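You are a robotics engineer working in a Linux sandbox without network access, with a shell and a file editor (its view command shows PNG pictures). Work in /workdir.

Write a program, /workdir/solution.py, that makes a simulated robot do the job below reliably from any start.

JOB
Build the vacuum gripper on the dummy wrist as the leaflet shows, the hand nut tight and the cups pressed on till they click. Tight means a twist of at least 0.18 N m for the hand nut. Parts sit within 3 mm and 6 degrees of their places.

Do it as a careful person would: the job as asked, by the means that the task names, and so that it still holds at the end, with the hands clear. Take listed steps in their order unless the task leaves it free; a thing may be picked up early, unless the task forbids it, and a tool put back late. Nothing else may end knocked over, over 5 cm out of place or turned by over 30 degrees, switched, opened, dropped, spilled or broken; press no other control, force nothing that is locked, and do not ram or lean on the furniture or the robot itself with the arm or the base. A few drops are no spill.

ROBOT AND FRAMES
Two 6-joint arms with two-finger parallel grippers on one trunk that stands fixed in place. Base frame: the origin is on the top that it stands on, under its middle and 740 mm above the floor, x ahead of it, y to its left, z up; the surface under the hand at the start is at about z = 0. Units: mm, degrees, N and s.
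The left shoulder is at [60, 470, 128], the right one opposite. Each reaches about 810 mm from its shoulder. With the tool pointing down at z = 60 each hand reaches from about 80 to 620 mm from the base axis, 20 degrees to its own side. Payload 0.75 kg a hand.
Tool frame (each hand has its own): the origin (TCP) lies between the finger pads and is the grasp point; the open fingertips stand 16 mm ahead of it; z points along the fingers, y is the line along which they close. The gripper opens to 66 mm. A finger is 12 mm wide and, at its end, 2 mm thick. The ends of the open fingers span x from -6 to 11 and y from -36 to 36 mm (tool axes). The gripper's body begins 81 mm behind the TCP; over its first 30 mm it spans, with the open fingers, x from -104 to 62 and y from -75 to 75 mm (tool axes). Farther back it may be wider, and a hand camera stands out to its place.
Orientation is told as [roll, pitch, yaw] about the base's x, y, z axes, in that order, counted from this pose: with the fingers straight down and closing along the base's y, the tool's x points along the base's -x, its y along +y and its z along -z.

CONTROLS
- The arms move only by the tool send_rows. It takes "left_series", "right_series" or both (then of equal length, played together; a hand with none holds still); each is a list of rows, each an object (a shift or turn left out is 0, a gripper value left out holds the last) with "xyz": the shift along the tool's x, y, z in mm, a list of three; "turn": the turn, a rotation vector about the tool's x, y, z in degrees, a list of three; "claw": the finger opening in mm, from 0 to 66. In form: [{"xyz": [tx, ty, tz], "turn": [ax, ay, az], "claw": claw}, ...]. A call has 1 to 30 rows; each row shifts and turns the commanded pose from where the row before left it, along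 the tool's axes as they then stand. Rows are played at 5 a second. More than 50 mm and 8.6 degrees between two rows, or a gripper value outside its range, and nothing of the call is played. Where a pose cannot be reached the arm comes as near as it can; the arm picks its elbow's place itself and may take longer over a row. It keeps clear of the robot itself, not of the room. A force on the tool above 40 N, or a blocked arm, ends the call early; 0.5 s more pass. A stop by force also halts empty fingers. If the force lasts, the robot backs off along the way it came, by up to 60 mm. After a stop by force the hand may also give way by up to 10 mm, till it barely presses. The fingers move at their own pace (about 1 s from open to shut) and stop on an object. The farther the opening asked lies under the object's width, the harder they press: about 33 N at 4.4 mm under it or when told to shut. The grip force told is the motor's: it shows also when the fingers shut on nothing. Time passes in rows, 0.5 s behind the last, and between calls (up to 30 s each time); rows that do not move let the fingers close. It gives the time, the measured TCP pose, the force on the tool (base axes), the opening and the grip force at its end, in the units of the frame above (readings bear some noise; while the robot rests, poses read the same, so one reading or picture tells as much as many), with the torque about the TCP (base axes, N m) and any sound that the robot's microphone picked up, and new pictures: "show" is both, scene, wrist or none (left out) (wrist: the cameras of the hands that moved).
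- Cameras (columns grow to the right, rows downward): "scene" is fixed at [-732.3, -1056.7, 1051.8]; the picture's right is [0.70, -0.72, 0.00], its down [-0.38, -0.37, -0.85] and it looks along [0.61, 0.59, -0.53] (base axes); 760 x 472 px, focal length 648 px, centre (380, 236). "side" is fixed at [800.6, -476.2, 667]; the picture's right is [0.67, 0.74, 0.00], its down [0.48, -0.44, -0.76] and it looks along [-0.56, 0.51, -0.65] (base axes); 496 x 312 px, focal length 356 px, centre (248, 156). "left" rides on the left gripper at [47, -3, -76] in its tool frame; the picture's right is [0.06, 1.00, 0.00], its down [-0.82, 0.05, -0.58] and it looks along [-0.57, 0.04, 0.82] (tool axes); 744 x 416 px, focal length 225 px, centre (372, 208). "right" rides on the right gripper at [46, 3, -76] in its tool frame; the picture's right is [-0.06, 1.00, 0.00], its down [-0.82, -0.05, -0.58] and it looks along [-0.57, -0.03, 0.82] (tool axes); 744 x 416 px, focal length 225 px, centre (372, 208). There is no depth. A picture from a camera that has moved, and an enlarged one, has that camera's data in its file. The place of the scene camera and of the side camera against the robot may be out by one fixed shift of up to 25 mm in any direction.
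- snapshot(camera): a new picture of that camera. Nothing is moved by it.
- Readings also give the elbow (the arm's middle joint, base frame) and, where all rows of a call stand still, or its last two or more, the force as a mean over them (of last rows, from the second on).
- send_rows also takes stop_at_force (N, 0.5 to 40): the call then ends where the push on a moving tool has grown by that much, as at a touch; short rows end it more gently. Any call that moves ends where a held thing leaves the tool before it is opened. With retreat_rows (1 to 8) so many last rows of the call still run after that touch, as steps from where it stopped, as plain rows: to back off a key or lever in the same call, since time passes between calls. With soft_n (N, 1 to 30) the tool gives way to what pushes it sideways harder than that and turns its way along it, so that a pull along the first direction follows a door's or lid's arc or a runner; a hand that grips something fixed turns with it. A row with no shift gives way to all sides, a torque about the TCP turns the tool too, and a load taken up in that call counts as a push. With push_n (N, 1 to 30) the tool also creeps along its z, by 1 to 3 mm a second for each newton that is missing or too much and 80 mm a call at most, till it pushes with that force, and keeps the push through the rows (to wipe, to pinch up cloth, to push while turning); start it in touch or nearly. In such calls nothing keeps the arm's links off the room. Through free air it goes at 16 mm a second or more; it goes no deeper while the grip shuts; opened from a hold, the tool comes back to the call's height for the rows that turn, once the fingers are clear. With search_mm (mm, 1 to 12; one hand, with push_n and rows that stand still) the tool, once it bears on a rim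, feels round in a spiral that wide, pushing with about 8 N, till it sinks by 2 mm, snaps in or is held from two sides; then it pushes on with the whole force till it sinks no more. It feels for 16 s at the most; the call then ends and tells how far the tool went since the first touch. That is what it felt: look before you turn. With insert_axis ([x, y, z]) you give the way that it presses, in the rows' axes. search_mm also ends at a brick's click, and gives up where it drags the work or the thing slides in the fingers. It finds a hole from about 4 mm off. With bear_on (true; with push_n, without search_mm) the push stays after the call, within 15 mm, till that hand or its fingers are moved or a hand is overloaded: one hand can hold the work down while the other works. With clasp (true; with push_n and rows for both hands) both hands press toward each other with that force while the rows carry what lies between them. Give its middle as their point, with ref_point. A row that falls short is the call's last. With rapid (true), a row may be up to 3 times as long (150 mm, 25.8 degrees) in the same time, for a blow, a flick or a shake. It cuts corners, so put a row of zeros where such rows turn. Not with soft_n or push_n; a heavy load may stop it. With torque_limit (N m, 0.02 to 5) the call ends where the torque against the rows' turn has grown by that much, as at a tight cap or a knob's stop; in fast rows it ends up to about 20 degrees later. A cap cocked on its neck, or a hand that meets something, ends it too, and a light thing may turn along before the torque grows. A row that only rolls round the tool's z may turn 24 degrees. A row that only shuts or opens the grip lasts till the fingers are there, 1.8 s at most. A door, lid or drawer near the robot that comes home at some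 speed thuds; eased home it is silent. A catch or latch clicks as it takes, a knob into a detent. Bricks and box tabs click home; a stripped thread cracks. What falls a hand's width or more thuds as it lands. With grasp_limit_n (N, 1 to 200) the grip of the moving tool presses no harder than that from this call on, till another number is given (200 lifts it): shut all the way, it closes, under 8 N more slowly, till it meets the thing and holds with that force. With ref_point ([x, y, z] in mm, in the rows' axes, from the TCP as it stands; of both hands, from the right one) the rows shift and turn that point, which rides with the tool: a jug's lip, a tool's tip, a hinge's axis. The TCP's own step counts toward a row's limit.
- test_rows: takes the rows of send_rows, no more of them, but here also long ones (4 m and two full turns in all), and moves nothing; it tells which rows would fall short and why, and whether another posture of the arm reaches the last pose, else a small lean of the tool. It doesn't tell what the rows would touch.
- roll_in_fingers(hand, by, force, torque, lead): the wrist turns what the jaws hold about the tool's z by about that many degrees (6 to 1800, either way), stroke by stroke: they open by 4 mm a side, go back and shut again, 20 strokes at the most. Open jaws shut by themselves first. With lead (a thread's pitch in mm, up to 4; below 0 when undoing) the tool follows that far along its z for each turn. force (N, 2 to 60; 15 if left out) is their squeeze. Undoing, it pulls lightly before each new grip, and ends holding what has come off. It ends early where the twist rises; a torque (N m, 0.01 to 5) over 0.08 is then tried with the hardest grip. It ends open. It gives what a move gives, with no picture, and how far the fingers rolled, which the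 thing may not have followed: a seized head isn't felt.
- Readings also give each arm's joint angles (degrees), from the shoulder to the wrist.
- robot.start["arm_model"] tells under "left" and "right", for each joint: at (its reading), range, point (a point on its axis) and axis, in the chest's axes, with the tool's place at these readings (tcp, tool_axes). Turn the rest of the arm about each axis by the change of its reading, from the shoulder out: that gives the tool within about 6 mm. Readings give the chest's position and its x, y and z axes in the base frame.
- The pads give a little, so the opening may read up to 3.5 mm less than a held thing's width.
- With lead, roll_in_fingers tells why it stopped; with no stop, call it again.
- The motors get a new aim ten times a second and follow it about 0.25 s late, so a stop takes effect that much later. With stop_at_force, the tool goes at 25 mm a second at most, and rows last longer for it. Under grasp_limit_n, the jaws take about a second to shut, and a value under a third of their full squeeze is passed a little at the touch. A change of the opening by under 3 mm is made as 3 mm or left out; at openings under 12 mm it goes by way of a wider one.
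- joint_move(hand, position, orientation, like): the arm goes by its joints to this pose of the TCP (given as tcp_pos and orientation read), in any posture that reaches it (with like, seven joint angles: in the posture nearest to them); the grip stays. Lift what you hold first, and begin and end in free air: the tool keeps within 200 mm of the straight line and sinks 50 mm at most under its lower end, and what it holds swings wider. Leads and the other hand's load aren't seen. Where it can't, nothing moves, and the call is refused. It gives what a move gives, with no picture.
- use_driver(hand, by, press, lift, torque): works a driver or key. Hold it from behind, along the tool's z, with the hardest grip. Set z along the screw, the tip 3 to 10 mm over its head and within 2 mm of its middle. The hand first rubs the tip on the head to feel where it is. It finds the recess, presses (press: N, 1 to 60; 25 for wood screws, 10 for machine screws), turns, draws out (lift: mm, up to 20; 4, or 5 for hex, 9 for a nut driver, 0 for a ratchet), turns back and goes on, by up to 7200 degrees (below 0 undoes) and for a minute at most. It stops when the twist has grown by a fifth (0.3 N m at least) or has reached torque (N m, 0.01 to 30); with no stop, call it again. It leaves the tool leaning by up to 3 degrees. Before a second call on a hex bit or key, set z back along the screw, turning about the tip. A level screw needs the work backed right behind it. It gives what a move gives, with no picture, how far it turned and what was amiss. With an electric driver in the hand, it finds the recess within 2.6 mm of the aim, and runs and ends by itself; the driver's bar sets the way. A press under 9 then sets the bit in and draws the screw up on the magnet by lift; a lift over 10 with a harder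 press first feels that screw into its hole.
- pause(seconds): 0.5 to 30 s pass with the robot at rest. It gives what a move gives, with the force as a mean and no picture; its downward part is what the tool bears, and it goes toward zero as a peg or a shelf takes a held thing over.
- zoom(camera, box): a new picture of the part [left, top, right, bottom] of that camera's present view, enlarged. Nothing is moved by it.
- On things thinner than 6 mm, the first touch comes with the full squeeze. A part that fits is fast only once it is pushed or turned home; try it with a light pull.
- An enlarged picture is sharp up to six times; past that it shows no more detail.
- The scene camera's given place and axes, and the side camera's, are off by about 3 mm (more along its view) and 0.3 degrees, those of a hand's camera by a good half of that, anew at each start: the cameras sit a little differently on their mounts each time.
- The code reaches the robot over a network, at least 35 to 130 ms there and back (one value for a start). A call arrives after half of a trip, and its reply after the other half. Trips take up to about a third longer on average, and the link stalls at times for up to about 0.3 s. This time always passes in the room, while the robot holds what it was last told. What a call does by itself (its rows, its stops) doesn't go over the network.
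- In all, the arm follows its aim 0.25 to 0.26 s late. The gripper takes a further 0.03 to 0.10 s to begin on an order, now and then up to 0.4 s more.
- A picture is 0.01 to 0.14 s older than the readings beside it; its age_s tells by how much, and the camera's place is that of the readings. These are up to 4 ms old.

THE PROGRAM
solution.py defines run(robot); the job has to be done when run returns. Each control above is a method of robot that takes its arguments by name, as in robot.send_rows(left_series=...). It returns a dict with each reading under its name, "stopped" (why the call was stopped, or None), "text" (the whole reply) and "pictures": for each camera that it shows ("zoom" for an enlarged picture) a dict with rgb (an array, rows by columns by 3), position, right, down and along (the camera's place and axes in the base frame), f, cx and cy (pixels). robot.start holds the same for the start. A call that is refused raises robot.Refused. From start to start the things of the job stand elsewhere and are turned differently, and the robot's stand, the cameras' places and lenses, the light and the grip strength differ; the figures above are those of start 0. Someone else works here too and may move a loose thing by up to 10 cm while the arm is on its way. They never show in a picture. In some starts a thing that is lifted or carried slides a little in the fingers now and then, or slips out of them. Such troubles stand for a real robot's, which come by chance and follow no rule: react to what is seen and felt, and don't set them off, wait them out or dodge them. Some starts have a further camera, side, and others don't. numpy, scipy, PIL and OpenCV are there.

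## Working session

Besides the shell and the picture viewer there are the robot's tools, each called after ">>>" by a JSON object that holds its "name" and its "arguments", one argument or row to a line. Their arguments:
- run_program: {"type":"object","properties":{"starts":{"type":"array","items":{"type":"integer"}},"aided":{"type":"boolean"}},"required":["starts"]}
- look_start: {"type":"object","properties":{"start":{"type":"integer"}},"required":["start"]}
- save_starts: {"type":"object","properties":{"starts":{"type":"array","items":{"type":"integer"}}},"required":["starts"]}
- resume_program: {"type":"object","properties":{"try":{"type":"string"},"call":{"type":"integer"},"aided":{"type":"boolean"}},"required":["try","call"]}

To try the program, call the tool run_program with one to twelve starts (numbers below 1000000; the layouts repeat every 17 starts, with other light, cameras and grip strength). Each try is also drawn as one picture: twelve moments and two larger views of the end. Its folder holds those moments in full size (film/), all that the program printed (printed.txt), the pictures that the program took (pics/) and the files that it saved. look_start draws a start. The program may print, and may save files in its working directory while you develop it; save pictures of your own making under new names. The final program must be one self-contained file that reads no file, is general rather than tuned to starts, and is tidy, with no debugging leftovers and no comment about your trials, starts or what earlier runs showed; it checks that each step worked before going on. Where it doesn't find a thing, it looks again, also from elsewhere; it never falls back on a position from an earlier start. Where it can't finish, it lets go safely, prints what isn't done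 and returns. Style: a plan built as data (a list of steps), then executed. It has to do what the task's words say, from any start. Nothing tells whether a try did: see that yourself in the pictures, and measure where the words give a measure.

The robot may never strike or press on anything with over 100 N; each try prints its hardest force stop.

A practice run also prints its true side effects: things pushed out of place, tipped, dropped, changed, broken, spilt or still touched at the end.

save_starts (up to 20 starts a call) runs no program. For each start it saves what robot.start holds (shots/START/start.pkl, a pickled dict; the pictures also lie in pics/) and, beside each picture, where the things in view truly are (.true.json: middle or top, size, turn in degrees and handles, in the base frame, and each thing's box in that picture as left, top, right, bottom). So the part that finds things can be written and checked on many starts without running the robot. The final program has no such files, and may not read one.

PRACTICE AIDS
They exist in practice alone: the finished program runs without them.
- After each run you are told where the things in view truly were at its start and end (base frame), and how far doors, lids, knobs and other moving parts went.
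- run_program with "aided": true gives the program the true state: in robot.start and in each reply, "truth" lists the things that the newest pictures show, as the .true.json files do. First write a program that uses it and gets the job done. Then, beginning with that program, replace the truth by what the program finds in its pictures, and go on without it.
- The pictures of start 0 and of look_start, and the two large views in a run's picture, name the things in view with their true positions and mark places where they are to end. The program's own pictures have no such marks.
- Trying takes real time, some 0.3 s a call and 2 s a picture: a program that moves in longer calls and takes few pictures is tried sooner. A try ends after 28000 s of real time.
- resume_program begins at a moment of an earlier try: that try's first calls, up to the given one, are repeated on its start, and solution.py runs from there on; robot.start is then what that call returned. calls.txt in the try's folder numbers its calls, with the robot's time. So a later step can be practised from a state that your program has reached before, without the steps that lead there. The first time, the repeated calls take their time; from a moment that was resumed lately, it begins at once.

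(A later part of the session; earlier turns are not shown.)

```bash
cd /workdir && ls dev && wc -l dev/p[0-9]_*.py && cat dev/build.sh && cat dev/p1_geom.py dev/p2_vision.py
```

```text
build.sh
cal.py
dbg.py
dry.py
e50.py
e51.py
e52.py
e53.py
ed.py
fl.py
k.py
lg
lib.py
mont.py
p1_geom.py
p2_vision.py
p3_parts.py
p4_arm.py
p5_eyes.py
p6_job.py
p7_job.py
plot.py
py
show.py
sm
st.py
t1.py
t2.py
t3.py
t4.py
t5.py
t_gap.py
t_nut.py
t_press.py
t_probe.py
t_res.py
x1.py
x10.py
x2.py
x3.py
x4.py
x5.py
x6.py
x7.py
x8.py
x9.py
xa.py
y1.py
y2.py
y3.py
y4.py
y5.py
y6.py
y7.py
y8.py
z1.py
z2.py
z3.py
z4.py
z5.py
z6.py
z7.py
  150 dev/p1_geom.py
  292 dev/p2_vision.py
  145 dev/p3_parts.py
  321 dev/p4_arm.py
   94 dev/p5_eyes.py
  292 dev/p6_job.py
  479 dev/p7_job.py
 1773 total
#!/bin/bash
# usage: build.sh [extra files]  -> solution.py
cd /workdir; cat dev/p[0-9]_*.py "$@" > solution.py; python3 -m py_compile solution.py && wc -l solution.py
import collections
import functools
import itertools
import math

import cv2
import numpy as np
from scipy.spatial import ConvexHull, cKDTree
from scipy.spatial.transform import Rotation

# ---------------------------------------------------------------- poses (4 x 4, mm)

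UP = np.array([0.0, 0.0, 1.0])
TOOL_DOWN = np.diag([-1.0, 1.0, -1.0])


def unit(v):
    return np.asarray(v, float) / max(np.linalg.norm(v), 1e-12)


def pose(rot=None, at=(0, 0, 0)):
    T = np.eye(4)
    if rot is not None:
        T[:3, :3] = rot
    T[:3, 3] = at
    return T


def shift(x=0.0, y=0.0, z=0.0):
    return pose(None, (x, y, z))


def rotation(vector_deg):
    return cv2.Rodrigues(np.radians(np.asarray(vector_deg, float)))[0]


def turn(x=0.0, y=0.0, z=0.0):
    return pose(rotation((x, y, z)))


def rotvec(rot):
    return Rotation.from_matrix(rot[:3, :3]).as_rotvec(degrees=True)


def inv(T):
    return pose(T[:3, :3].T, -T[:3, :3].T @ T[:3, 3])


def apply(T, points):
    return np.asarray(points, float) @ T[:3, :3].T + T[:3, 3]


def standing(x, y, yaw=0.0, z=0.0):
    return shift(x, y, z) @ turn(z=yaw)


def yaw_of(T):
    return math.degrees(math.atan2(T[1, 0], T[0, 0]))


def angle_between(a, b):
    return math.degrees(math.atan2(np.linalg.norm(np.cross(a, b)), np.dot(a, b)))


def swing(a, b):
    """The smallest rotation that takes direction a to direction b."""
    axis = np.cross(a, b)
    if np.linalg.norm(axis) < 1e-9:
        axis = np.cross(a, (1, 0, 0) if abs(unit(a)[0]) < 0.9 else (0, 1, 0))
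    return rotation(unit(axis) * angle_between(a, b))


def wrap(deg, period=360.0):
    return (deg + period / 2) % period - period / 2


def blend(A, B, s):
    rot = A[:3, :3] @ rotation(s * rotvec(A[:3, :3].T @ B[:3, :3]))
    return pose(rot, (1 - s) * A[:3, 3] + s * B[:3, 3])


def twist(T):
    """A small motion as three shifts and three turns."""
    return np.r_[T[:3, 3], rotvec(T)]


def slopes(function, x, step=0.01):
    """The derivatives of a vector function at x, a column for each input."""
    here = function(x)
    return np.array([function(x + step * e) - here for e in np.eye(len(x))]).T / step


def apart(A, B):
    """Distance (mm) and angle (degrees) between two poses."""
    return (float(np.linalg.norm(A[:3, 3] - B[:3, 3])),
            float(np.linalg.norm(rotvec(A[:3, :3].T @ B[:3, :3]))))


# ---------------------------------------------------------------- arm kinematics

SHOULDER = {"left": np.array([60.0, 470.0, 128.0]), "right": np.array([60.0, -470.0, 128.0])}
UPPER_ARM, ELBOW_BEND, FOREARM, TOOL_LENGTH = 305.85, 11.22, 300.0, 199.8
JOINT_RANGE = np.array([[-170, 170], [-100, 66], [24, 172], [-170, 170], [8, 122], [-170, 170]], float)


def rot_y(deg):
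    c, s = math.cos(math.radians(deg)), math.sin(math.radians(deg))
    return np.array([[c, 0, s], [0, 1, 0], [-s, 0, c]])


def rot_z(deg):
    c, s = math.cos(math.radians(deg)), math.sin(math.radians(deg))
    return np.array([[c, -s, 0], [s, c, 0], [0, 0, 1]])


def links(side, q):
    """Elbow, wrist centre and tool pose at the joint angles q."""
    waist = rot_z(q[0])
    elbow = SHOULDER[side] + waist @ rot_y(q[1] + ELBOW_BEND)[:, 2] * UPPER_ARM
    fore = waist @ rot_y(q[1] + q[2])
    wrist = elbow + fore[:, 2] * FOREARM
    rot = fore @ rot_z(q[3]) @ rot_y(q[4]) @ rot_z(q[5])
    return elbow, wrist, pose(rot, wrist + rot[:, 2] * TOOL_LENGTH)


def forward(side, q):
    return links(side, q)[2]


def inverse(side, T):
    """Joint angles (elbow up, wrist bent forward) for a tool pose, or None."""
    x, y, z = T[:3, 3] - T[:3, 2] * TOOL_LENGTH - SHOULDER[side]
    out = math.hypot(x, y)
    cosine = (out * out + z * z - UPPER_ARM ** 2 - FOREARM ** 2) / (2 * UPPER_ARM * FOREARM)
    if abs(cosine) >= 1:
        return None
    bend = math.acos(cosine)
    lean = math.atan2(out, z) - math.atan2(FOREARM * math.sin(bend), UPPER_ARM + FOREARM * cosine)
    q = [math.degrees(math.atan2(y, x)), math.degrees(lean) - ELBOW_BEND, math.degrees(bend) + ELBOW_BEND]
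    W = (rot_z(q[0]) @ rot_y(q[1] + q[2])).T @ T[:3, :3]
    wrist = [math.atan2(W[1, 2], W[0, 2]), math.acos(min(1.0, max(-1.0, W[2, 2]))), math.atan2(W[2, 1], -W[2, 0])]
    return np.array(q + [math.degrees(a) for a in wrist])


def posture(side, T, slack=0.0):
    """Joint angles for a tool pose, if they keep clear of the joints' ends and of a straight arm."""
    q = inverse(side, T)
    if q is None or (q < JOINT_RANGE[:, 0] + slack).any() or (q > JOINT_RANGE[:, 1] - slack).any():
        return None
    return q


# ---------------------------------------------------------------- shapes

class Shape:
    """A part as boxes and upright cone sections, with the edges that a camera sees on it."""

    def __init__(self, middle=0.0, step=2.0, coarse=1.0):
        self.middle, self.step, self.coarse = middle, step, coarse
        self.boxes, self.cones, self.hulls, self.lines, self.rings, self.limbs = [], [], [], [], [], []

    def box(self, length, width, z0, z1, x=0.0, y=0.0, edges=True, foot=True):
        lo, hi = np.array([x - length / 2, y - width / 2, z0]), np.array([x + length / 2, y + width / 2, z1])
        self.boxes.append((lo, hi))
        corners = [np.where(k, hi, lo) for k in itertools.product((0, 1), repeat=3)]
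        for a, b in itertools.combinations(corners, 2):
            if edges and np.count_nonzero(a != b) == 1 and (foot or max(a[2], b[2]) > z0):
                self.lines.append((a, b))
        return self

    def cone(self, z0, z1, r0, r1=None, x=0.0, y=0.0, rims=(1, 1), limbs=True):
        r1 = r0 if r1 is None else r1
        self.cones.append((x, y, z0, z1, r0, r1))
        if limbs:
            self.limbs.append(self.cones[-1])
        self.rings += [(x, y, z, r) for z, r, on in ((z0, r0, rims[0]), (z1, r1, rims[1])) if on]
        return self

    def ring(self, z, r, x=0.0, y=0.0):
        self.rings.append((x, y, z, r))
        return self

    def hull(self, corners):
        self.hulls.append(np.unique(ConvexHull(corners).equations.round(6), axis=0))
        return self

    def add(self, other, x=0.0, z=0.0):
        self.boxes += [(lo + (x, 0, z), hi + (x, 0, z)) for lo, hi in other.boxes]
        self.lines += [(a + (x, 0, z), b + (x, 0, z)) for a, b in other.lines]
        self.rings += [tuple(np.add(ring, (x, 0, z, 0))) for ring in other.rings]
        self.cones += [tuple(np.add(cone, (x, 0, z, z, 0, 0))) for cone in other.cones]
        self.limbs += [tuple(np.add(cone, (x, 0, z, z, 0, 0))) for cone in other.limbs]
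        return self

    def cloud(self):
        """Points all over the surface."""
        gap, points = 2.5 * self.step + 1, []
        for lo, hi in self.boxes:
            ticks = [np.linspace(a, b, math.ceil((b - a) / gap) + 1) for a, b in zip(lo, hi)]
            grid = np.stack(np.meshgrid(*ticks), -1).reshape(-1, 3)
            points.append(grid[((grid == lo) | (grid == hi)).any(1)])
        for x, y, z0, z1, r0, r1 in self.cones:
            a = np.linspace(0, 2 * math.pi, max(8, round(2 * math.pi * max(r0, r1) / gap)), endpoint=False)
            for s in np.linspace(0, 1, math.ceil((z1 - z0) / gap) + 1):
                r = r0 + s * (r1 - r0)
                points.append(np.c_[x + r * np.cos(a), y + r * np.sin(a), np.full(len(a), z0 + s * (z1 - z0))])
        return np.vstack(points)

    def distance(self, points):
        """About how far the nearest of the points is from the shape; negative inside."""
        gaps = [np.maximum(lo - points, points - hi).max(1) for lo, hi in self.boxes]
        gaps += [(points @ planes[:, :3].T + planes[:, 3]).max(1) for planes in self.hulls]
        for x, y, z0, z1, r0, r1 in self.cones:
            beside = np.hypot(points[:, 0] - x, points[:, 1] - y) - max(r0, r1)
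            gaps.append(np.maximum(beside, np.maximum(z0 - points[:, 2], points[:, 2] - z1)))
        return float(np.min(gaps, initial=1000.0))

    def outline(self, eye, step):
        """Points on the edges and limbs as seen from eye, and the edges' directions there."""
        lines = list(self.lines)
        for x, y, z0, z1, r0, r1 in self.limbs:
            slope = (r1 - r0) / (z1 - z0)
            cosine = (r0 + slope * (eye[2] - z0)) / max(math.hypot(eye[0] - x, eye[1] - y), 1e-6)
            for side in (-1, 1) if abs(cosine) < 1 else ():
                a = math.atan2(eye[1] - y, eye[0] - x) + side * math.acos(cosine)
                lines.append(tuple(np.array([x + r * math.cos(a), y + r * math.sin(a), z])
                                   for z, r in ((z0, r0), (z1, r1))))
        points, tangents = [], []
        for a, b in lines:
            n = min(max(1, round(math.dist(a, b) / step)), 70)
            points.append(a + (b - a) * ((np.arange(n) + 0.5) / n)[:, None])
            tangents.append(np.tile(unit(b - a), (n, 1)))
        for x, y, z, r in self.rings:
            n = max(10, round(2 * math.pi * r / step))
            a = (np.arange(n) + 0.5) * 2 * math.pi / n
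            points.append(np.c_[x + r * np.cos(a), y + r * np.sin(a), np.full(n, z)])
            tangents.append(np.c_[-np.sin(a), np.cos(a), np.zeros(n)])
        return np.vstack(points), np.vstack(tangents)

    def hides(self, points, eye, grow=-0.12):
        """Whether the line of sight from eye to each point passes through the shape."""
        ray = eye - points
        ray = np.where(np.abs(ray) < 1e-9, 1e-9, ray)
        hit = np.zeros(len(points), bool)
        for lo, hi in self.boxes:
            a, b = (lo - grow - points) / ray, (hi + grow - points) / ray
            hit |= np.maximum(np.minimum(a, b).max(1), 0) < np.minimum(np.maximum(a, b).min(1), 1)
        for planes in self.hulls:
            rate = ray @ planes[:, :3].T + 1e-12
            t = (grow - points @ planes[:, :3].T - planes[:, 3]) / rate
            hit |= np.where(rate < 0, t, 0).max(1, initial=0) < np.where(rate > 0, t, 1).min(1, initial=1)
        for x, y, z0, z1, r0, r1 in self.cones:
            a, b = (z0 - grow - points[:, 2]) / ray[:, 2], (z1 + grow - points[:, 2]) / ray[:, 2]
            t0, t1 = np.maximum(np.minimum(a, b), 0), np.minimum(np.maximum(a, b), 1)
            slope = (r1 - r0) / (z1 - z0)
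            dx, dy = points[:, 0] - x, points[:, 1] - y
            r, dr = r0 + grow * math.hypot(1, slope) + slope * (points[:, 2] - z0), slope * ray[:, 2]
            A = ray[:, 0] ** 2 + ray[:, 1] ** 2 - dr ** 2
            B = dx * ray[:, 0] + dy * ray[:, 1] - r * dr
            C = dx ** 2 + dy ** 2 - r ** 2
            vertex = np.clip(-B / np.where(np.abs(A) < 1e-9, 1e-9, A), t0, np.maximum(t0, t1))
            hit |= (t0 < t1) & (np.min([(A * t + 2 * B) * t + C for t in (t0, t1, vertex)], axis=0) < 0)
        return hit


class Squashed:
    """A soft shape, scaled along its own axes."""

    def __init__(self, shape, scale):
        self.shape, self.scale = shape, np.asarray(scale, float)
        self.middle, self.step, self.coarse, self.lines = shape.middle, shape.step, shape.coarse, shape.lines

    def outline(self, eye, step):
        return tuple(a * self.scale for a in self.shape.outline(eye / self.scale, step))

    def hides(self, points, eye, grow=-0.12):
        return self.shape.hides(points / self.scale, eye / self.scale, grow)


# ---------------------------------------------------------------- pictures

class View:
    """A picture with its camera; T is the camera's pose as the robot reads it."""

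    def __init__(self, picture):
        self.rgb = np.ascontiguousarray(picture["rgb"], np.uint8)
        self.h, self.w = self.rgb.shape[:2]
        self.f, self.centre = picture["f"], np.array([picture["cx"], picture["cy"]]) - 0.5
        u, _, vt = np.linalg.svd(np.array([picture[k] for k in ("right", "down", "along")], float).T)
        self.T = pose(u @ vt, picture["position"])
        self.smooth = cv2.GaussianBlur(self.rgb.astype(np.float32), (0, 0), 0.8)
        r, g, b = np.moveaxis(np.log(self.smooth + 30.0), 2, 0)
        self.tone = np.dstack([(r + g + b) / 3, 1.3 * (r - g), 1.3 * (g - b)])
        steep = np.linalg.norm(np.gradient(self.tone, axis=1), axis=2)
        self.noise = cv2.medianBlur(np.clip(2000 * steep, 0, 255).astype(np.uint8), 21).astype(np.float32) / 2000

    def project(self, points):
        """Pixels of points given in the camera's frame."""
        return self.centre + self.f * points[..., :2] / np.maximum(points[..., 2:], 1.0)

    def rays(self, pixels):
        flat = (np.asarray(pixels, float) - self.centre) / self.f
        return np.concatenate([flat, np.ones(flat.shape[:-1] + (1,))], axis=-1)

    def inside(self, pixels, margin=2):
        return ((pixels >= margin) & (pixels <= (self.w - 1 - margin, self.h - 1 - margin))).all(-1)

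    def sample(self, image, pixels):
        grid = pixels.astype(np.float32)
        return cv2.remap(image, grid[..., 0], grid[..., 1], cv2.INTER_LINEAR, borderMode=cv2.BORDER_REPLICATE)

    def nearest_edges(self, pixels, normals, reach):
        """Offset along each normal to the likeliest edge within reach, and that edge's contrast."""
        step = max(0.7, reach / 14)
        s = np.arange(-math.ceil(reach / step) - 2, math.ceil(reach / step) + 3) * step
        across = pixels[:, None] + s[None, :, None] * normals[:, None]
        along = (normals[:, ::-1] * (1, -1))[:, None] * 1.5
        rises = []
        for image in (self.tone, self.smooth):
            profile = sum(self.sample(image, across + k * along) for k in (-1, 0, 1)) / 3
            rises.append(np.linalg.norm(profile[:, 2:] - profile[:, :-2], axis=2) / (2 * step))
        contrast, s = rises[0][:, 1:-1], s[2:-2]
        before, here, after = rises[1][:, :-2], rises[1][:, 1:-1], rises[1][:, 2:]
        merit = np.where((here >= before) & (here > after), np.minimum(contrast, 0.05 + 0.3 * contrast), 0)
        pick = np.arange(len(pixels)), (merit * np.exp(-(s / reach) ** 2 * 1.2)).argmax(1)
        a, b, c = before[pick], here[pick], after[pick]
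        fine = np.clip(0.5 * (a - c) / np.minimum(a - 2 * b + c, -1e-9), -0.5, 0.5)
        real = (merit[pick] > 0) & (contrast[pick] > 1.6 * self.sample(self.noise, pixels[None])[0] / max(step, 1.0))
        return s[pick[1]] + fine * step, np.where(real, contrast[pick], 0)


# ---------------------------------------------------------------- fitting shapes to pictures

def seen_edges(view, shape, X, others, step):
    """A shape's visible edge points in the base frame, with their pixels and normals in the picture."""
    eye = view.T[:3, 3]
    own_eye = apply(inv(X), eye)
    local, tangents = shape.outline(own_eye, step)
    points = apply(X, local)
    to_camera = inv(view.T)
    near = apply(to_camera, points)
    keep = (near[:, 2] > 15) & view.inside(view.project(near), 3)
    keep[keep] = ~shape.hides(local[keep], own_eye)
    for other, Y in others:
        back = inv(Y)
        keep[keep] = ~other.hides(apply(back, points[keep]), apply(back, eye), 0.5)
    pixels = view.project(near[keep])
    ahead = view.project(near[keep] + 0.1 * tangents[keep] @ (to_camera @ X)[:3, :3].T) - pixels
    normals = ahead[:, ::-1] * (-1, 1) / np.maximum(np.linalg.norm(ahead, axis=1, keepdims=True), 1e-9)
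    return points[keep], pixels, normals


def edge_equations(view, shape, X, others, frame, reach):
    """For each edge point: how its pixel moves with the pose (in frame), its offset (mm) and contrast."""
    points, pixels, normals = seen_edges(view, shape, X, others, shape.step)
    if len(points) == 0:
        return np.zeros((0, 6)), np.zeros(0), np.zeros(0)
    near = apply(inv(view.T), points)
    scale = view.f / np.median(near[:, 2])
    offset, contrast = view.nearest_edges(pixels, normals, max(reach * scale, 2.0))
    by_near = np.c_[normals, -(normals * near[:, :2]).sum(1) / near[:, 2]] * (view.f / near[:, 2:] / scale)
    by_shift = by_near @ (view.T[:3, :3].T @ frame[:3, :3])
    by_turn = np.cross(apply(inv(frame), points), by_shift) * (math.pi / 180)
    return np.c_[by_shift, by_turn], offset / scale, contrast


class Fit:
    """A fitted pose, the share of its edge points that lie on edges of the picture, and its uncertainty."""

    def __init__(self, X, support=0.0, count=0, covariance=None):
        self.X, self.support, self.count, self.covariance = X, support, count, covariance
        self.score = support * count / (count + 15)


def refine(view, shape, X, spread, others=(), level=False, reaches=(4, 3, 2, 1.4, 1, 0.7, 0.5)):
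    """Move the shape till its edges lie on the picture's edges.

    spread: how far it may be from X (3 x mm, 3 x degrees), along its own axes or, with level, the base's.
    """
    prior, frame = X, X @ shift(z=shape.middle)
    if level:
        frame = shift(*frame[:3, 3])
    stiffness = np.diag(1.0 / np.square(np.asarray(spread, float)))
    grain = np.linalg.norm(X[:3, 3] - view.T[:3, 3]) / view.f
    for reach in np.multiply(reaches, max(shape.coarse, 1.0)):
        J, offset, contrast = edge_equations(view, shape, X, others, frame, reach)
        if len(offset) < 10:
            return Fit(X)
        so_far = twist(inv(frame) @ X @ inv(prior) @ frame)
        trust = np.clip((contrast - 0.006) / 0.03, 0, 1) * min(1.0, 60 / len(offset))
        change = np.zeros(6)
        for width in np.maximum(reach * np.array([1, 0.6, 0.35, 0.25, 0.2]), 0.6 * grain):
            weight = trust / (1 + ((offset - J @ change) / width) ** 2) ** 2 / width ** 2
            normal = J.T @ (J * weight[:, None]) + stiffness
            change = np.linalg.solve(normal, J.T @ (weight * offset) - stiffness @ so_far)
        X = frame @ pose(rotation(change[3:]), change[:3]) @ inv(frame) @ X
    on_edge = (np.abs(offset - J @ change) < max(0.3, 1.0 * grain)) & (contrast > 0.008)
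    return Fit(X, float(on_edge.mean()), len(offset), np.linalg.inv(normal))


def align(view, shape, guesses, reach, others=(), keep=3):
    """Slide each guessed pose over the picture by up to reach (mm); the best matches, best first."""
    eye = view.T[:3, 3]
    depth = max(apply(inv(view.T), apply(guesses[0], (0, 0, shape.middle)))[2], 40.0)
    shrink = min(1.0, depth / view.f / shape.coarse)
    tone = cv2.resize(view.tone, None, fx=shrink, fy=shrink, interpolation=cv2.INTER_AREA)
    gx, gy = cv2.Sobel(tone, cv2.CV_32F, 1, 0, scale=0.125), cv2.Sobel(tone, cv2.CV_32F, 0, 1, scale=0.125)
    xx, xy, yy = (gx * gx).sum(2), (gx * gy).sum(2), (gy * gy).sum(2)
    size = np.sqrt(xx + yy) + 1e-6
    R = max(1, math.ceil(reach * view.f * shrink / depth))
    maps = []
    for a in np.arange(12) * math.pi / 12:
        agree = ((xx - yy) * math.cos(2 * a) + 2 * xy * math.sin(2 * a)) / size ** 2
        strength = np.clip(2 * agree - 1, 0, 1) * size ** 2 / (size ** 2 + 0.03 ** 2)
        maps.append(np.pad(cv2.GaussianBlur(strength.astype(np.float32), (0, 0), 1.0), R + 1))
    found = []
    for X in guesses:
        _, pixels, normals = seen_edges(view, shape, X, others, 1.5 * shape.step)
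        bins = np.round(np.arctan2(normals[:, 1], normals[:, 0]) * 12 / math.pi).astype(int) % 12
        score = np.zeros((2 * R + 1, 2 * R + 1), np.float32)
        for (u, v), b in zip(np.round((pixels + 0.5) * shrink + 0.5).astype(int), bins):
            score += maps[b][v:v + 2 * R + 1, u:u + 2 * R + 1]
        middle = apply(inv(view.T), apply(X, (0, 0, shape.middle)))
        for _ in range(2):
            v, u = np.unravel_index(score.argmax(), score.shape)
            to = view.rays(view.project(middle) + (np.array([u, v]) - R) / shrink)
            about_eye = pose(view.T[:3, :3] @ swing(middle, to) @ view.T[:3, :3].T)
            found.append((float(score[v, u]) / (len(pixels) + 15), shift(*eye) @ about_eye @ shift(*-eye) @ X))
            score[max(v - 4, 0):v + 5, max(u - 4, 0):u + 5] = 0
    return [X for _, X in sorted(found, key=lambda f: -f[0])[:keep]]


def locate(view, shape, guesses, reach, spread, others=(), keep=3, level=False, judge=None):
    """The best fit of the shape near any of the guessed poses, bars also slid lengthwise; judge may mark it down."""
    fits = [refine(view, shape, X, spread, others, level) for X in align(view, shape, guesses, reach, others, keep)]
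    X = max(fits, key=lambda f: f.score).X
    fits += [refine(view, shape, X @ shift(along), spread, others, level)
             for along in ((-18, -12, -6, 6, 12, 18) if shape.lines else ()) if abs(along) <= reach + 6]
    for fit in fits if judge else ():
        fit.score *= judge(fit.X)
    return max(fits, key=lambda f: f.score)
```

```bash
cd /workdir && cat dev/p3_parts.py dev/p4_arm.py
```

```text
# ---------------------------------------------------------------- the parts and the hand

SOCKETS = (87.0, 47.0, -47.0, -87.0)
STUD = Shape().cone(42, 98.5, 3.9, rims=(0, 0)).cone(98.5, 100, 3.9, 2.96, rims=(0, 1), limbs=False)


def wrist_shape():
    s = Shape(25, 2.5).box(109.75, 89.72, 0, 7.7, foot=False).cone(7.7, 33, 25.1, rims=(0, 0)).cone(33, 42, 31.5)
    s.add(STUD)
    for x in (-1, 1):
        s.cone(42, 67.5, 3, x=19 * x, rims=(0, 0)).cone(67.5, 69, 3, 1.95, x=19 * x, rims=(0, 1), limbs=False)
        s.ring(10.6, 4, 45.2 * x, 35.1).ring(10.6, 4, 45.2 * x, -35.1)
    return s


def drilled_bar(length, width, height, holes, step=2.5):
    s = Shape(height / 2, step).box(length, width, 0, height)
    for x, r in holes:
        for at in {x, -x}:
            s.ring(height, r, at)
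    return s


def stem_shape():
    s = Shape(25, 1.0, 0.5).cone(0, 11.34, 5.91, rims=(1, 0)).ring(4.03, 5.91).ring(6.13, 5.91)
    s.cone(11.34, 15.46, 9).cone(15.46, 41, 5, rims=(0, 0)).cone(41, 42.68, 5, 4.07, rims=(0, 1), limbs=False)
    return s.cone(42.68, 49.5, 3.49, rims=(0, 0)).cone(49.5, 51, 3.49, 2.48, rims=(0, 1), limbs=False).ring(51, 1.44)


def nut_shape():
    s = Shape(9, 1.2, 0.6).cone(0, 6.2, 7.75, rims=(1, 0)).cone(6.2, 17.6, 14)
    return s.cone(17.6, 18, 14, 4.26, rims=(0, 1), limbs=False)


def cup_shape():
    s = Shape(12, 1.2, 0.6).cone(0, 8, 7.8, rims=(1, 0)).cone(8, 13, 7.8, 13.45, rims=(0, 1))
    return s.cone(13, 18, 13.45, 8, rims=(0, 0), limbs=False).cone(18, 24, 8, 15, rims=(0, 1), limbs=False)


def leaflet_shape():
    """The leaning sheet with its printed grid; the origin is under the middle of its lower edge."""
    def at(y, up):
        return apply(shift(z=4) @ turn(y=28), (0, y, up))

    s = Shape(100, 8.0, 3.0)
    s.lines += [(at(y, 0), at(y, 297)) for y in (-210, 210)] + [(at(-210, up), at(210, up)) for up in (0, 297)]
    s.lines += [(at(y, 8), at(y, 269)) for y in (-67, 67)] + [(at(-201, up), at(201, up)) for up in (95, 182, 269)]
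    s.hull([corner for y in (-212, 212) for corner in (at(y, -2) + (0.5, 0, 0), at(y, 299) + (0.5, 0, 0), (190, y, 0))])
    s.cloud = np.array([at(y, up) for y in range(-210, 211, 15) for up in range(0, 301, 15)]
                       + [(x, y, z) for x in range(20, 191, 17) for y in (-210, 210) for z in range(0, x, 17)])
    return s


FINGERTIP = 15.5
FINGER = ((FINGERTIP, -3, 9, 2), (-5, -11, 13, 8), (-25, -19, 20, 14), (-47, -28, 28, 19), (-75, -21, 21, 19))


@functools.lru_cache(maxsize=None)
def hand_shape(gap):
    """The gripper in its tool frame: two fingers, rail, camera, bracket and wrist."""
    s = Shape(step=6.0)
    for side in (-1, 1):
        s.hull([(x, side * (gap / 2 + y), z) for z, x0, x1, thick in FINGER for x in (x0, x1) for y in (0, thick)])
    return s


BODY = (Shape(step=6.0).box(44, 152, -98, -74).box(42, 22, -96, -71, x=42).box(78, 48, -136, -92, x=-79)
        .box(76, 70, -235, -86, x=-3))
LEAFLET = leaflet_shape()
POLE = Shape(step=5.0).cone(0, 120, 48).cone(120, 450, 25, x=-15)
ARM_FOOT = Shape(step=5.0).cone(0, 9, 107).cone(9, 75, 72).cone(75, 160, 62)


class Kind:
    """A kind of thing: its looks, its ways of resting, its grip, and the heights of its first touch and its seat."""

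    def __init__(self, name, shape, colour, levels=(0.0,), tilts=(), width=0.0, grip=(0, 0), pad=2.5, seat=0.0, entry=0.0):
        self.name, self.shape, self.colour = name, shape, colour
        self.width, (self.grip_z, self.grip_depth), self.pad = width, grip, pad
        self.seat, self.lift = seat, entry - seat
        self.round, self.opening = not shape.boxes, min(width + 14, 66)
        self.size = np.ptp(shape.cloud, axis=0)
        self.rests = [shift(z=level) for level in levels]
        for tilt in tilts:
            T = turn(y=tilt) @ shift(z=-shape.middle)
            self.rests.append(shift(z=-apply(T, shape.cloud)[:, 2].min()) @ T)

    def nearest_rest(self, X):
        return min(self.rests, key=lambda rest: unrest(X, rest))

    def grip(self, lean, depth):
        """The tool's pose in the part's frame: leaning by that angle, its tips that far past the gripped spot."""
        return shift(z=self.grip_z) @ turn(y=-lean) @ pose(TOOL_DOWN) @ shift(-self.pad, 0, depth - FINGERTIP)

    def deepest(self, X, slant):
        """How far past the gripped spot fingers of that slant may go without coming under the part at X."""
        height = apply(X, (0, 0, self.grip_z))[2] - apply(X, self.shape.cloud)[:, 2].min()
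        return min(self.grip_depth, (height - 0.8 - 6 * math.sin(math.radians(slant))) / math.cos(math.radians(slant)))


WRIST = Kind("dummy wrist", wrist_shape(), "grey")
HOLDER = Kind("stem holder", drilled_bar(170, 40, 17, ((20, 6.5), (60, 6.5))), "grey")
REST = Kind("strip rest", Shape(7).box(170, 16, 0, 4).box(16, 50, 0, 14, x=68).box(16, 50, 0, 14, x=-68), "wood")
ADAPTER = Kind("adapter", drilled_bar(58, 49.9, 15.8, ((0, 4.46), (19, 3.47)), 2.0), "orange",
               width=58, grip=(10, 6.5), seat=42, entry=100)
MANIFOLD = Kind("manifold", drilled_bar(200, 36, 21.9, ((0, 4.14), (19, 3.1), (47, 6.04), (87, 6.04)))
                .box(224, 12, 5, 17, edges=False), "blue", width=36, grip=(13, 9), seat=58, entry=100)
STEM = Kind("stem", stem_shape(), "brass", tilts=(99,), width=10, grip=(32, 8.5), seat=68.6, entry=80)
STRIP = Kind("clamp strip", drilled_bar(200, 26, 8, ((0, 4.4), (47, 5.5), (87, 5.5))), "grey", levels=(14, 0),
             width=26, grip=(5, 5), seat=84.1, entry=119.6)
NUT = Kind("hand nut", nut_shape(), "red", tilts=(90, 45, 180), width=28, grip=(12, 4), pad=0.0, seat=92, entry=100)
CUP = Kind("cup", cup_shape(), "green", tilts=(82, 66.5, 180), width=30, grip=(17, 8), seat=109.6, entry=118.6)
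KINDS = (ADAPTER, MANIFOLD, STEM, STRIP, NUT, CUP, HOLDER)


def tilt_of(X):
    return angle_between(X[:3, 2], UP)


def unrest(X, rest):
    """How far a pose is from a way of resting, in height and tilt."""
    return abs(X[2, 3] - rest[2, 3]) + abs(tilt_of(X) - tilt_of(rest))


def lies(X):
    return 30 < tilt_of(X) < 150


class Thing:
    def __init__(self, kind, X):
        self.kind, self.X = kind, X

    @property
    def middle(self):
        return apply(self.X, (0, 0, self.kind.shape.middle))

    @property
    def cloud(self):
        return apply(self.X, self.kind.shape.cloud)

    @property
    def upright(self):
        return tilt_of(self.X) < 30


# ---------------------------------------------------------------- where the hands truly are

class Reckoning:
    """A Kalman filter for what the readings miss, with the dummy wrist as its landmark.

    For each arm: lasting joint offsets, offsets that go with the posture, and the camera's shift on its mount.
    """

    LASTING = (1.5, 1.5, 1.5, 4.0, 3.0, 3.0)
    PASSING = (0.15, 0.25, 0.25, 0.3, 0.3, 0.2)
    FIRST = {"left": 0, "right": 15}

    def __init__(self):
        self.x = np.zeros(33)
        self.P = np.diag(np.square(2 * (self.LASTING + self.PASSING + (1.2, 1.2, 1.2)) + (100.0, 100.0, 30.0)))
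        self.last = {}

    def offsets(self, side, x=None):
        own = (self.x if x is None else x)[self.FIRST[side]:]
        return own[:6] + own[6:12]

    def mount_shift(self, side, x=None):
        return shift(*(self.x if x is None else x)[self.FIRST[side] + 12:][:3])

    def camera(self, arm, q, x=None):
        return forward(arm.side, q + self.offsets(arm.side, x)) @ self.mount_shift(arm.side, x) @ arm.mount

    def wrist(self, x=None):
        return standing(*(self.x if x is None else x)[30:])

    def observe(self, arm, view, shape, fit, level=None):
        """Learn from the fitted wrist, or from a part that stands upright at that level; False if it cannot be."""
        passing = np.arange(6, 12) + self.FIRST[arm.side]
        travel = np.linalg.norm((view.q - self.last.get(arm.side, view.q)) * (1, 1, 1, 1, 1, 0.3))
        fade, noise = np.ones(33), np.zeros(33)
        fade[passing] = math.exp(-0.01 - travel / 80)
        noise[passing] = (1 - fade[passing] ** 2) * np.square(self.PASSING)
        noise[30:] = 0.01
        start, P = self.x * fade, self.P * np.outer(fade, fade) + np.diag(noise)

        middle = shift(z=shape.middle)
        seen = inv(view.T) @ fit.X @ middle
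        upright = standing(fit.X[0, 3], fit.X[1, 3], yaw_of(fit.X), level or 0.0)
        rows = np.arange(6) if level is None else np.arange(2, 5)

        def misfit(x):
            expected = self.wrist(x) if level is None else upright
            return twist(inv(expected @ middle) @ self.camera(arm, view.q, x) @ seen)[rows]

        sight = np.r_[0.003 * inv(seen)[:3, 3], 0, 0, 0]
        R = (3 * fit.covariance + np.outer(sight, sight) + np.diag([0.01] * 3 + [0.01] * 3))[np.ix_(rows, rows)]
        for P in (P, 8 * P) if level is None and fit.score > 0.78 else (P,):
            x = start
            for _ in range(3):
                H = slopes(misfit, x)
                surprise = H @ (x - start) - misfit(x)
                spread = np.linalg.inv(H @ P @ H.T + R)
                x = start + P @ H.T @ spread @ surprise
            self.chi = surprise @ spread @ surprise
            if self.chi < 80:
                break
        else:
            return False
        self.x, self.P, self.last[arm.side] = x, P - P @ H.T @ spread @ H @ P, view.q
        view.T = self.camera(arm, view.q)
        fit.X = view.T @ seen @ inv(middle)
        return True


# ---------------------------------------------------------------- moving an arm

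STIFFNESS = np.array([0.75, 4.6, 4.0, 0.18, 0.65, 0.18])  # of the joints, N m per degree
# how far a reading stays off the command while its joint turns forward, and backward
LAG = np.array([[-0.12, 0.25, 0.1, -0.15, 0.0, -0.05], [0.18, 1.6, 0.95, 0.15, 0.45, 0.2]])


class Trouble(Exception):
    """A step did not go as planned."""


def raised(side, T, height):
    """The pose lifted by that height, clear of the arm's foot and leaning as far as the reach asks for; or None."""
    out = (T[:3, 3] - SHOULDER[side]) * (1, 1, 0)
    at = T[:3, 3] + height * UP + unit(out) * np.clip(140 - np.linalg.norm(out), 0, 0.8 * abs(height))
    for lean in range(0, 46, 3):
        lifted = pose(rotation(unit(np.cross(out, UP)) * lean) @ T[:3, :3], at)
        q = inverse(side, lifted)
        if q is not None and q[2] > JOINT_RANGE[2, 0] + 4 and q[4] < JOINT_RANGE[4, 1]:
            return lifted
    return None


class Arm:
    """One arm: keeps track of its command and makes up for the friction of its joints."""

    def __init__(self, robot, side, reckoning):
        self.robot, self.side, self.reckoning = robot, side, reckoning
        self.sag = np.zeros(6)
        self.held, self.in_hand, self.heard = None, None, ""
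        self.take(robot.start)
        self.aim = self.at_rest()
        view = View(robot.start["pictures"][side])
        self.mount = inv(forward(side, self.q)) @ view.T
        self.focal, self.centre, self.size = view.f, view.centre, np.array([view.w, view.h], float)

    def take(self, reply):
        self.reply, side = reply, self.side
        rot = Rotation.from_euler("xyz", reply[side + "_orientation"], degrees=True).as_matrix()
        self.q = inverse(side, pose(rot @ TOOL_DOWN, reply[side + "_tcp_pos"]))
        self.gap = reply[side + "_finger_gap"]
        self.squeezing = reply[side + "_finger_force"] > 5
        self.force = np.array(reply[side + "_contact_force"])
        self.heard += "".join(line for line in reply.get("text", "").splitlines() if line.startswith("heard"))
        return reply

    @property
    def T(self):
        return forward(self.side, self.q + self.reckoning.offsets(self.side))

    @property
    def lens_pose(self):
        """The camera in the tool frame."""
        return self.reckoning.mount_shift(self.side) @ self.mount

    def hand(self):
        """The fingers as something that hides things from the camera."""
        return hand_shape(round(self.gap)), self.T

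    def reading_for(self, T):
        q = None if T is None else inverse(self.side, T)
        if q is None:
            raise Trouble("a pose is out of reach")
        return q - self.reckoning.offsets(self.side)

    def lags(self, q):
        """The forward and backward lag in this posture: the shoulder's grows with the reach."""
        reach = np.linalg.norm((links(self.side, q)[1] - SHOULDER[self.side])[:2])
        return LAG + self.sag + np.outer((0.0017, 0.0043), np.eye(6)[1]) * (reach - 400)

    def at_rest(self):
        """The command under which the arm stays where it is."""
        return self.q - self.lags(self.q).mean(0)

    def rows(self, aims, pace):
        rows, q = [], self.aim
        for aim in aims:
            n = max(1, math.ceil(np.abs(aim - q).max() / (7.0 * pace)))
            while True:
                poses = [forward(self.side, q + (aim - q) * k / n) for k in range(n + 1)]
                steps = [twist(inv(a) @ b) for a, b in zip(poses, poses[1:])]
                if all(np.linalg.norm(s[:3]) < 45 * pace and np.linalg.norm(s[3:]) < 8.2 * pace for s in steps):
                    break
                n += 1
            rows += [{"xyz": s[:3].tolist(), "turn": s[3:].tolist()} for s in steps]
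            q = aim
        return rows

    def send(self, rows, **options):
        return self.take(self.robot.send_rows(**{self.side + "_series": rows}, **options))

    def command(self, aims, pace=1.0, **options):
        """Play these joint commands one after the other."""
        rows = self.rows(aims, pace)
        self.aim = aims[-1]
        for k in range(0, len(rows), 30):
            if self.send(rows[k:k + 30], **options)["stopped"]:
                why = self.reply["stopped"]
                self.rest()
                raise Trouble("the move was stopped: %s" % why)

    def follow(self, readings, pace=1.0, free=True, **options):
        """Take the joints through these readings, leading each by its friction."""
        aims, q, lag, way = [], self.q, self.q - self.aim, np.zeros(6)
        for goal in readings:
            moving = np.abs(goal - q) > 0.02
            way = np.where(moving, np.sign(goal - q), way)
            forward_lag, backward_lag = self.lags(goal)
            ahead = np.where(way > 0, forward_lag, np.where(way < 0, backward_lag, lag))
            if np.abs(ahead - lag).max() > 0.3:
                aims.append(q - (0.8 * ahead + 0.2 * lag))
            q, lag = np.where(moving, goal, q), ahead
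            aims.append(q - lag)
        before = self.q
        self.command(aims, pace, **options)
        if np.abs(self.q - q).max() > 3.5:
            self.rest()
            raise Trouble("the arm fell short of a pose")
        if free:
            self.sag += 0.35 * np.where((self.q - before) * way > 0.04, np.clip(self.q - q, -1.5, 1.5), 0)

    def line(self, goal, step=12.0, start=None):
        """Readings along the straight line to a pose."""
        start = self.T if start is None else start
        distance, angle = apart(start, goal)
        n = max(1, math.ceil(max(distance, 5 * angle) / step))
        return [self.reading_for(blend(start, goal, k / n)) for k in range(1, n + 1)]

    def slide(self, goal, step=12.0, **options):
        self.follow(self.line(goal, step), **options)

    def over(self, goal):
        return self.T[2, 3] - goal[2, 3]

    def miss(self, q, goal, frame):
        """How far frame, which rides on the tool, is at these readings from where goal puts it."""
        there, here = goal @ frame, forward(self.side, q + self.reckoning.offsets(self.side)) @ frame
        return np.r_[(here - there)[:3, 3], rotvec(here[:3, :3] @ there[:3, :3].T)]

    def sink(self, goal, heights, free=True):
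        """Come down to each of these heights over a pose.

        The shoulder, which sticks most, never turns back: elbow and wrist make up for it.
        """
        tip = self.in_hand if self.held else shift(z=FINGERTIP)
        J = slopes(lambda q: self.miss(q, goal, tip) / (1, 1, 0.5, 0.7, 0.7, 0.7), self.q)
        together = np.eye(6)[1]
        together[[2, 4]] = np.linalg.lstsq(J[:, [2, 4]], -J[:, 1], rcond=None)[0]
        for height in heights:
            there = shift(z=min(height, self.over(goal) - 1.0)) @ goal
            readings = np.array(self.line(there, 5.0))
            way = np.sign(readings[-1, 1] - self.reading_for(shift(z=1) @ there)[1])
            shoulder = self.q[1] + way * np.maximum(way * (readings[:, 1] - self.q[1]), 0.03)
            self.follow(readings + np.outer(shoulder - readings[:, 1], together), free=free)

    def lower(self, goal, careful=0.0, force=18.0):
        """Step down to a pose till something bears the load; the steps are short above the height careful."""
        short = 0
        while short < (2 if self.force[2] < force else 1) and self.over(goal) > -3:
            before = self.over(goal)
            step = 8.0 if short or 12 < before < careful else 4.0
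            self.sink(goal, [before - step], free=False)
            short = short + 1 if before - self.over(goal) < 1.5 else 0

    def bear(self, T, frame, force):
        """Stay at a pose and press straight down at frame: each joint is led by as much as it will give way."""
        q = self.reading_for(T)
        levers = np.degrees(slopes(lambda q: (forward(self.side, q) @ frame)[2:3, 3], q)[0]) / 1000
        give = -levers * force / STIFFNESS
        forward_lag, backward_lag = self.lags(q)
        aim = q + give - (backward_lag + (forward_lag - backward_lag) * np.clip(0.5 + 2 * give, 0, 1))
        self.command([aim, aim, aim], 0.12)

    def ease(self):
        self.command([self.at_rest()], 0.3)

    def settle(self, goal, frame, within, tries=3):
        """Nudge wrist and waist till frame, which rides on the tool, is over where goal puts it."""
        def miss(q):
            return np.delete(self.miss(q, goal, frame), 2) / within

        for _ in range(tries):
            off = miss(self.q)
            if np.abs(off).max() < 1:
                return
            J = slopes(miss, self.q)
            for joints in ([3, 4, 5], [0, 3, 4, 5]):
                change = np.zeros(6)
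                change[joints] = np.linalg.lstsq(J[:, joints], -off, rcond=None)[0]
                if np.abs(off + J @ change).max() < 0.7:
                    break
            self.follow([self.q + change / 2, self.q + change])

    def rise(self, height):
        """Straight up, out of whatever the hand or its load is touching."""
        clear = shift(z=min(height, 12)) @ self.T
        top = raised(self.side, self.T, height)
        self.follow(self.line(clear, 4.0) + (self.line(top, 8.0, clear) if top is not None else []), free=False)

    def press(self, force, rows, **options):
        """A call in which the tool presses straight down; afterwards it rests where it has got to."""
        self.send(rows, push_n=force, insert_axis=(self.T[:3, :3].T @ -UP).tolist(), **options)
        self.rest()

    def rest(self):
        """Give the arm a known command under which it stays where it is."""
        self.aim = self.at_rest()
        T = forward(self.side, self.aim)
        angles = Rotation.from_matrix(T[:3, :3] @ TOOL_DOWN).as_euler("xyz", degrees=True)
        self.take(self.robot.joint_move(hand=self.side, position=T[:3, 3].tolist(), orientation=angles.tolist(),
                                        like=list(self.reply[self.side + "_joint angles"])))

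    def roll(self, to, step=24.0, **options):
        """Turn the last joint to that angle; whether it was stopped on the way."""
        by = to - self.aim[5]
        n = max(1, math.ceil(abs(by) / step))
        self.aim = np.r_[self.aim[:5], to]
        stopped = self.send([{"turn": [0, 0, by / n]}] * n, **options)["stopped"]
        if stopped:
            self.rest()
        return bool(stopped)

    def twisting(self):
        """The torque with which the hand turns clockwise, as seen from behind it."""
        return -float(np.dot(self.reply[self.side + "_ft_torque"], self.T[:3, 2]))

    def claw(self, gap):
        self.send([{"claw": float(gap)}])

    def look(self, points=None, margin=8.0):
        """A picture, enlarged on these points (base frame) if any are given."""
        low, high = np.zeros(2), self.size
        if points is not None:
            near = apply(inv(self.T @ self.lens_pose), points)
            near = near[near[:, 2] > 20]
            if len(near):
                pixels = self.centre + self.focal * near[:, :2] / near[:, 2:]
                rim = margin * self.focal / np.median(near[:, 2])
                low, high = np.clip(pixels.min(0) - rim, 0, self.size), np.clip(pixels.max(0) + rim, 0, self.size)
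        size = self.size * max(((high - low) / self.size).max(), 1 / 6)
        if size[0] > 0.85 * self.size[0]:
            picture = self.robot.snapshot(camera=self.side)["pictures"][self.side]
        else:
            corner = np.clip((low + high - size) / 2, 0, self.size - size)
            picture = self.robot.zoom(camera=self.side, box=[*corner.tolist(), *(corner + size).tolist()])
            picture = picture["pictures"]["zoom"]
        view = View(picture)
        view.q = self.q = inverse(self.side, view.T @ inv(self.mount))
        view.T = self.reckoning.camera(self, view.q)
        return view
```

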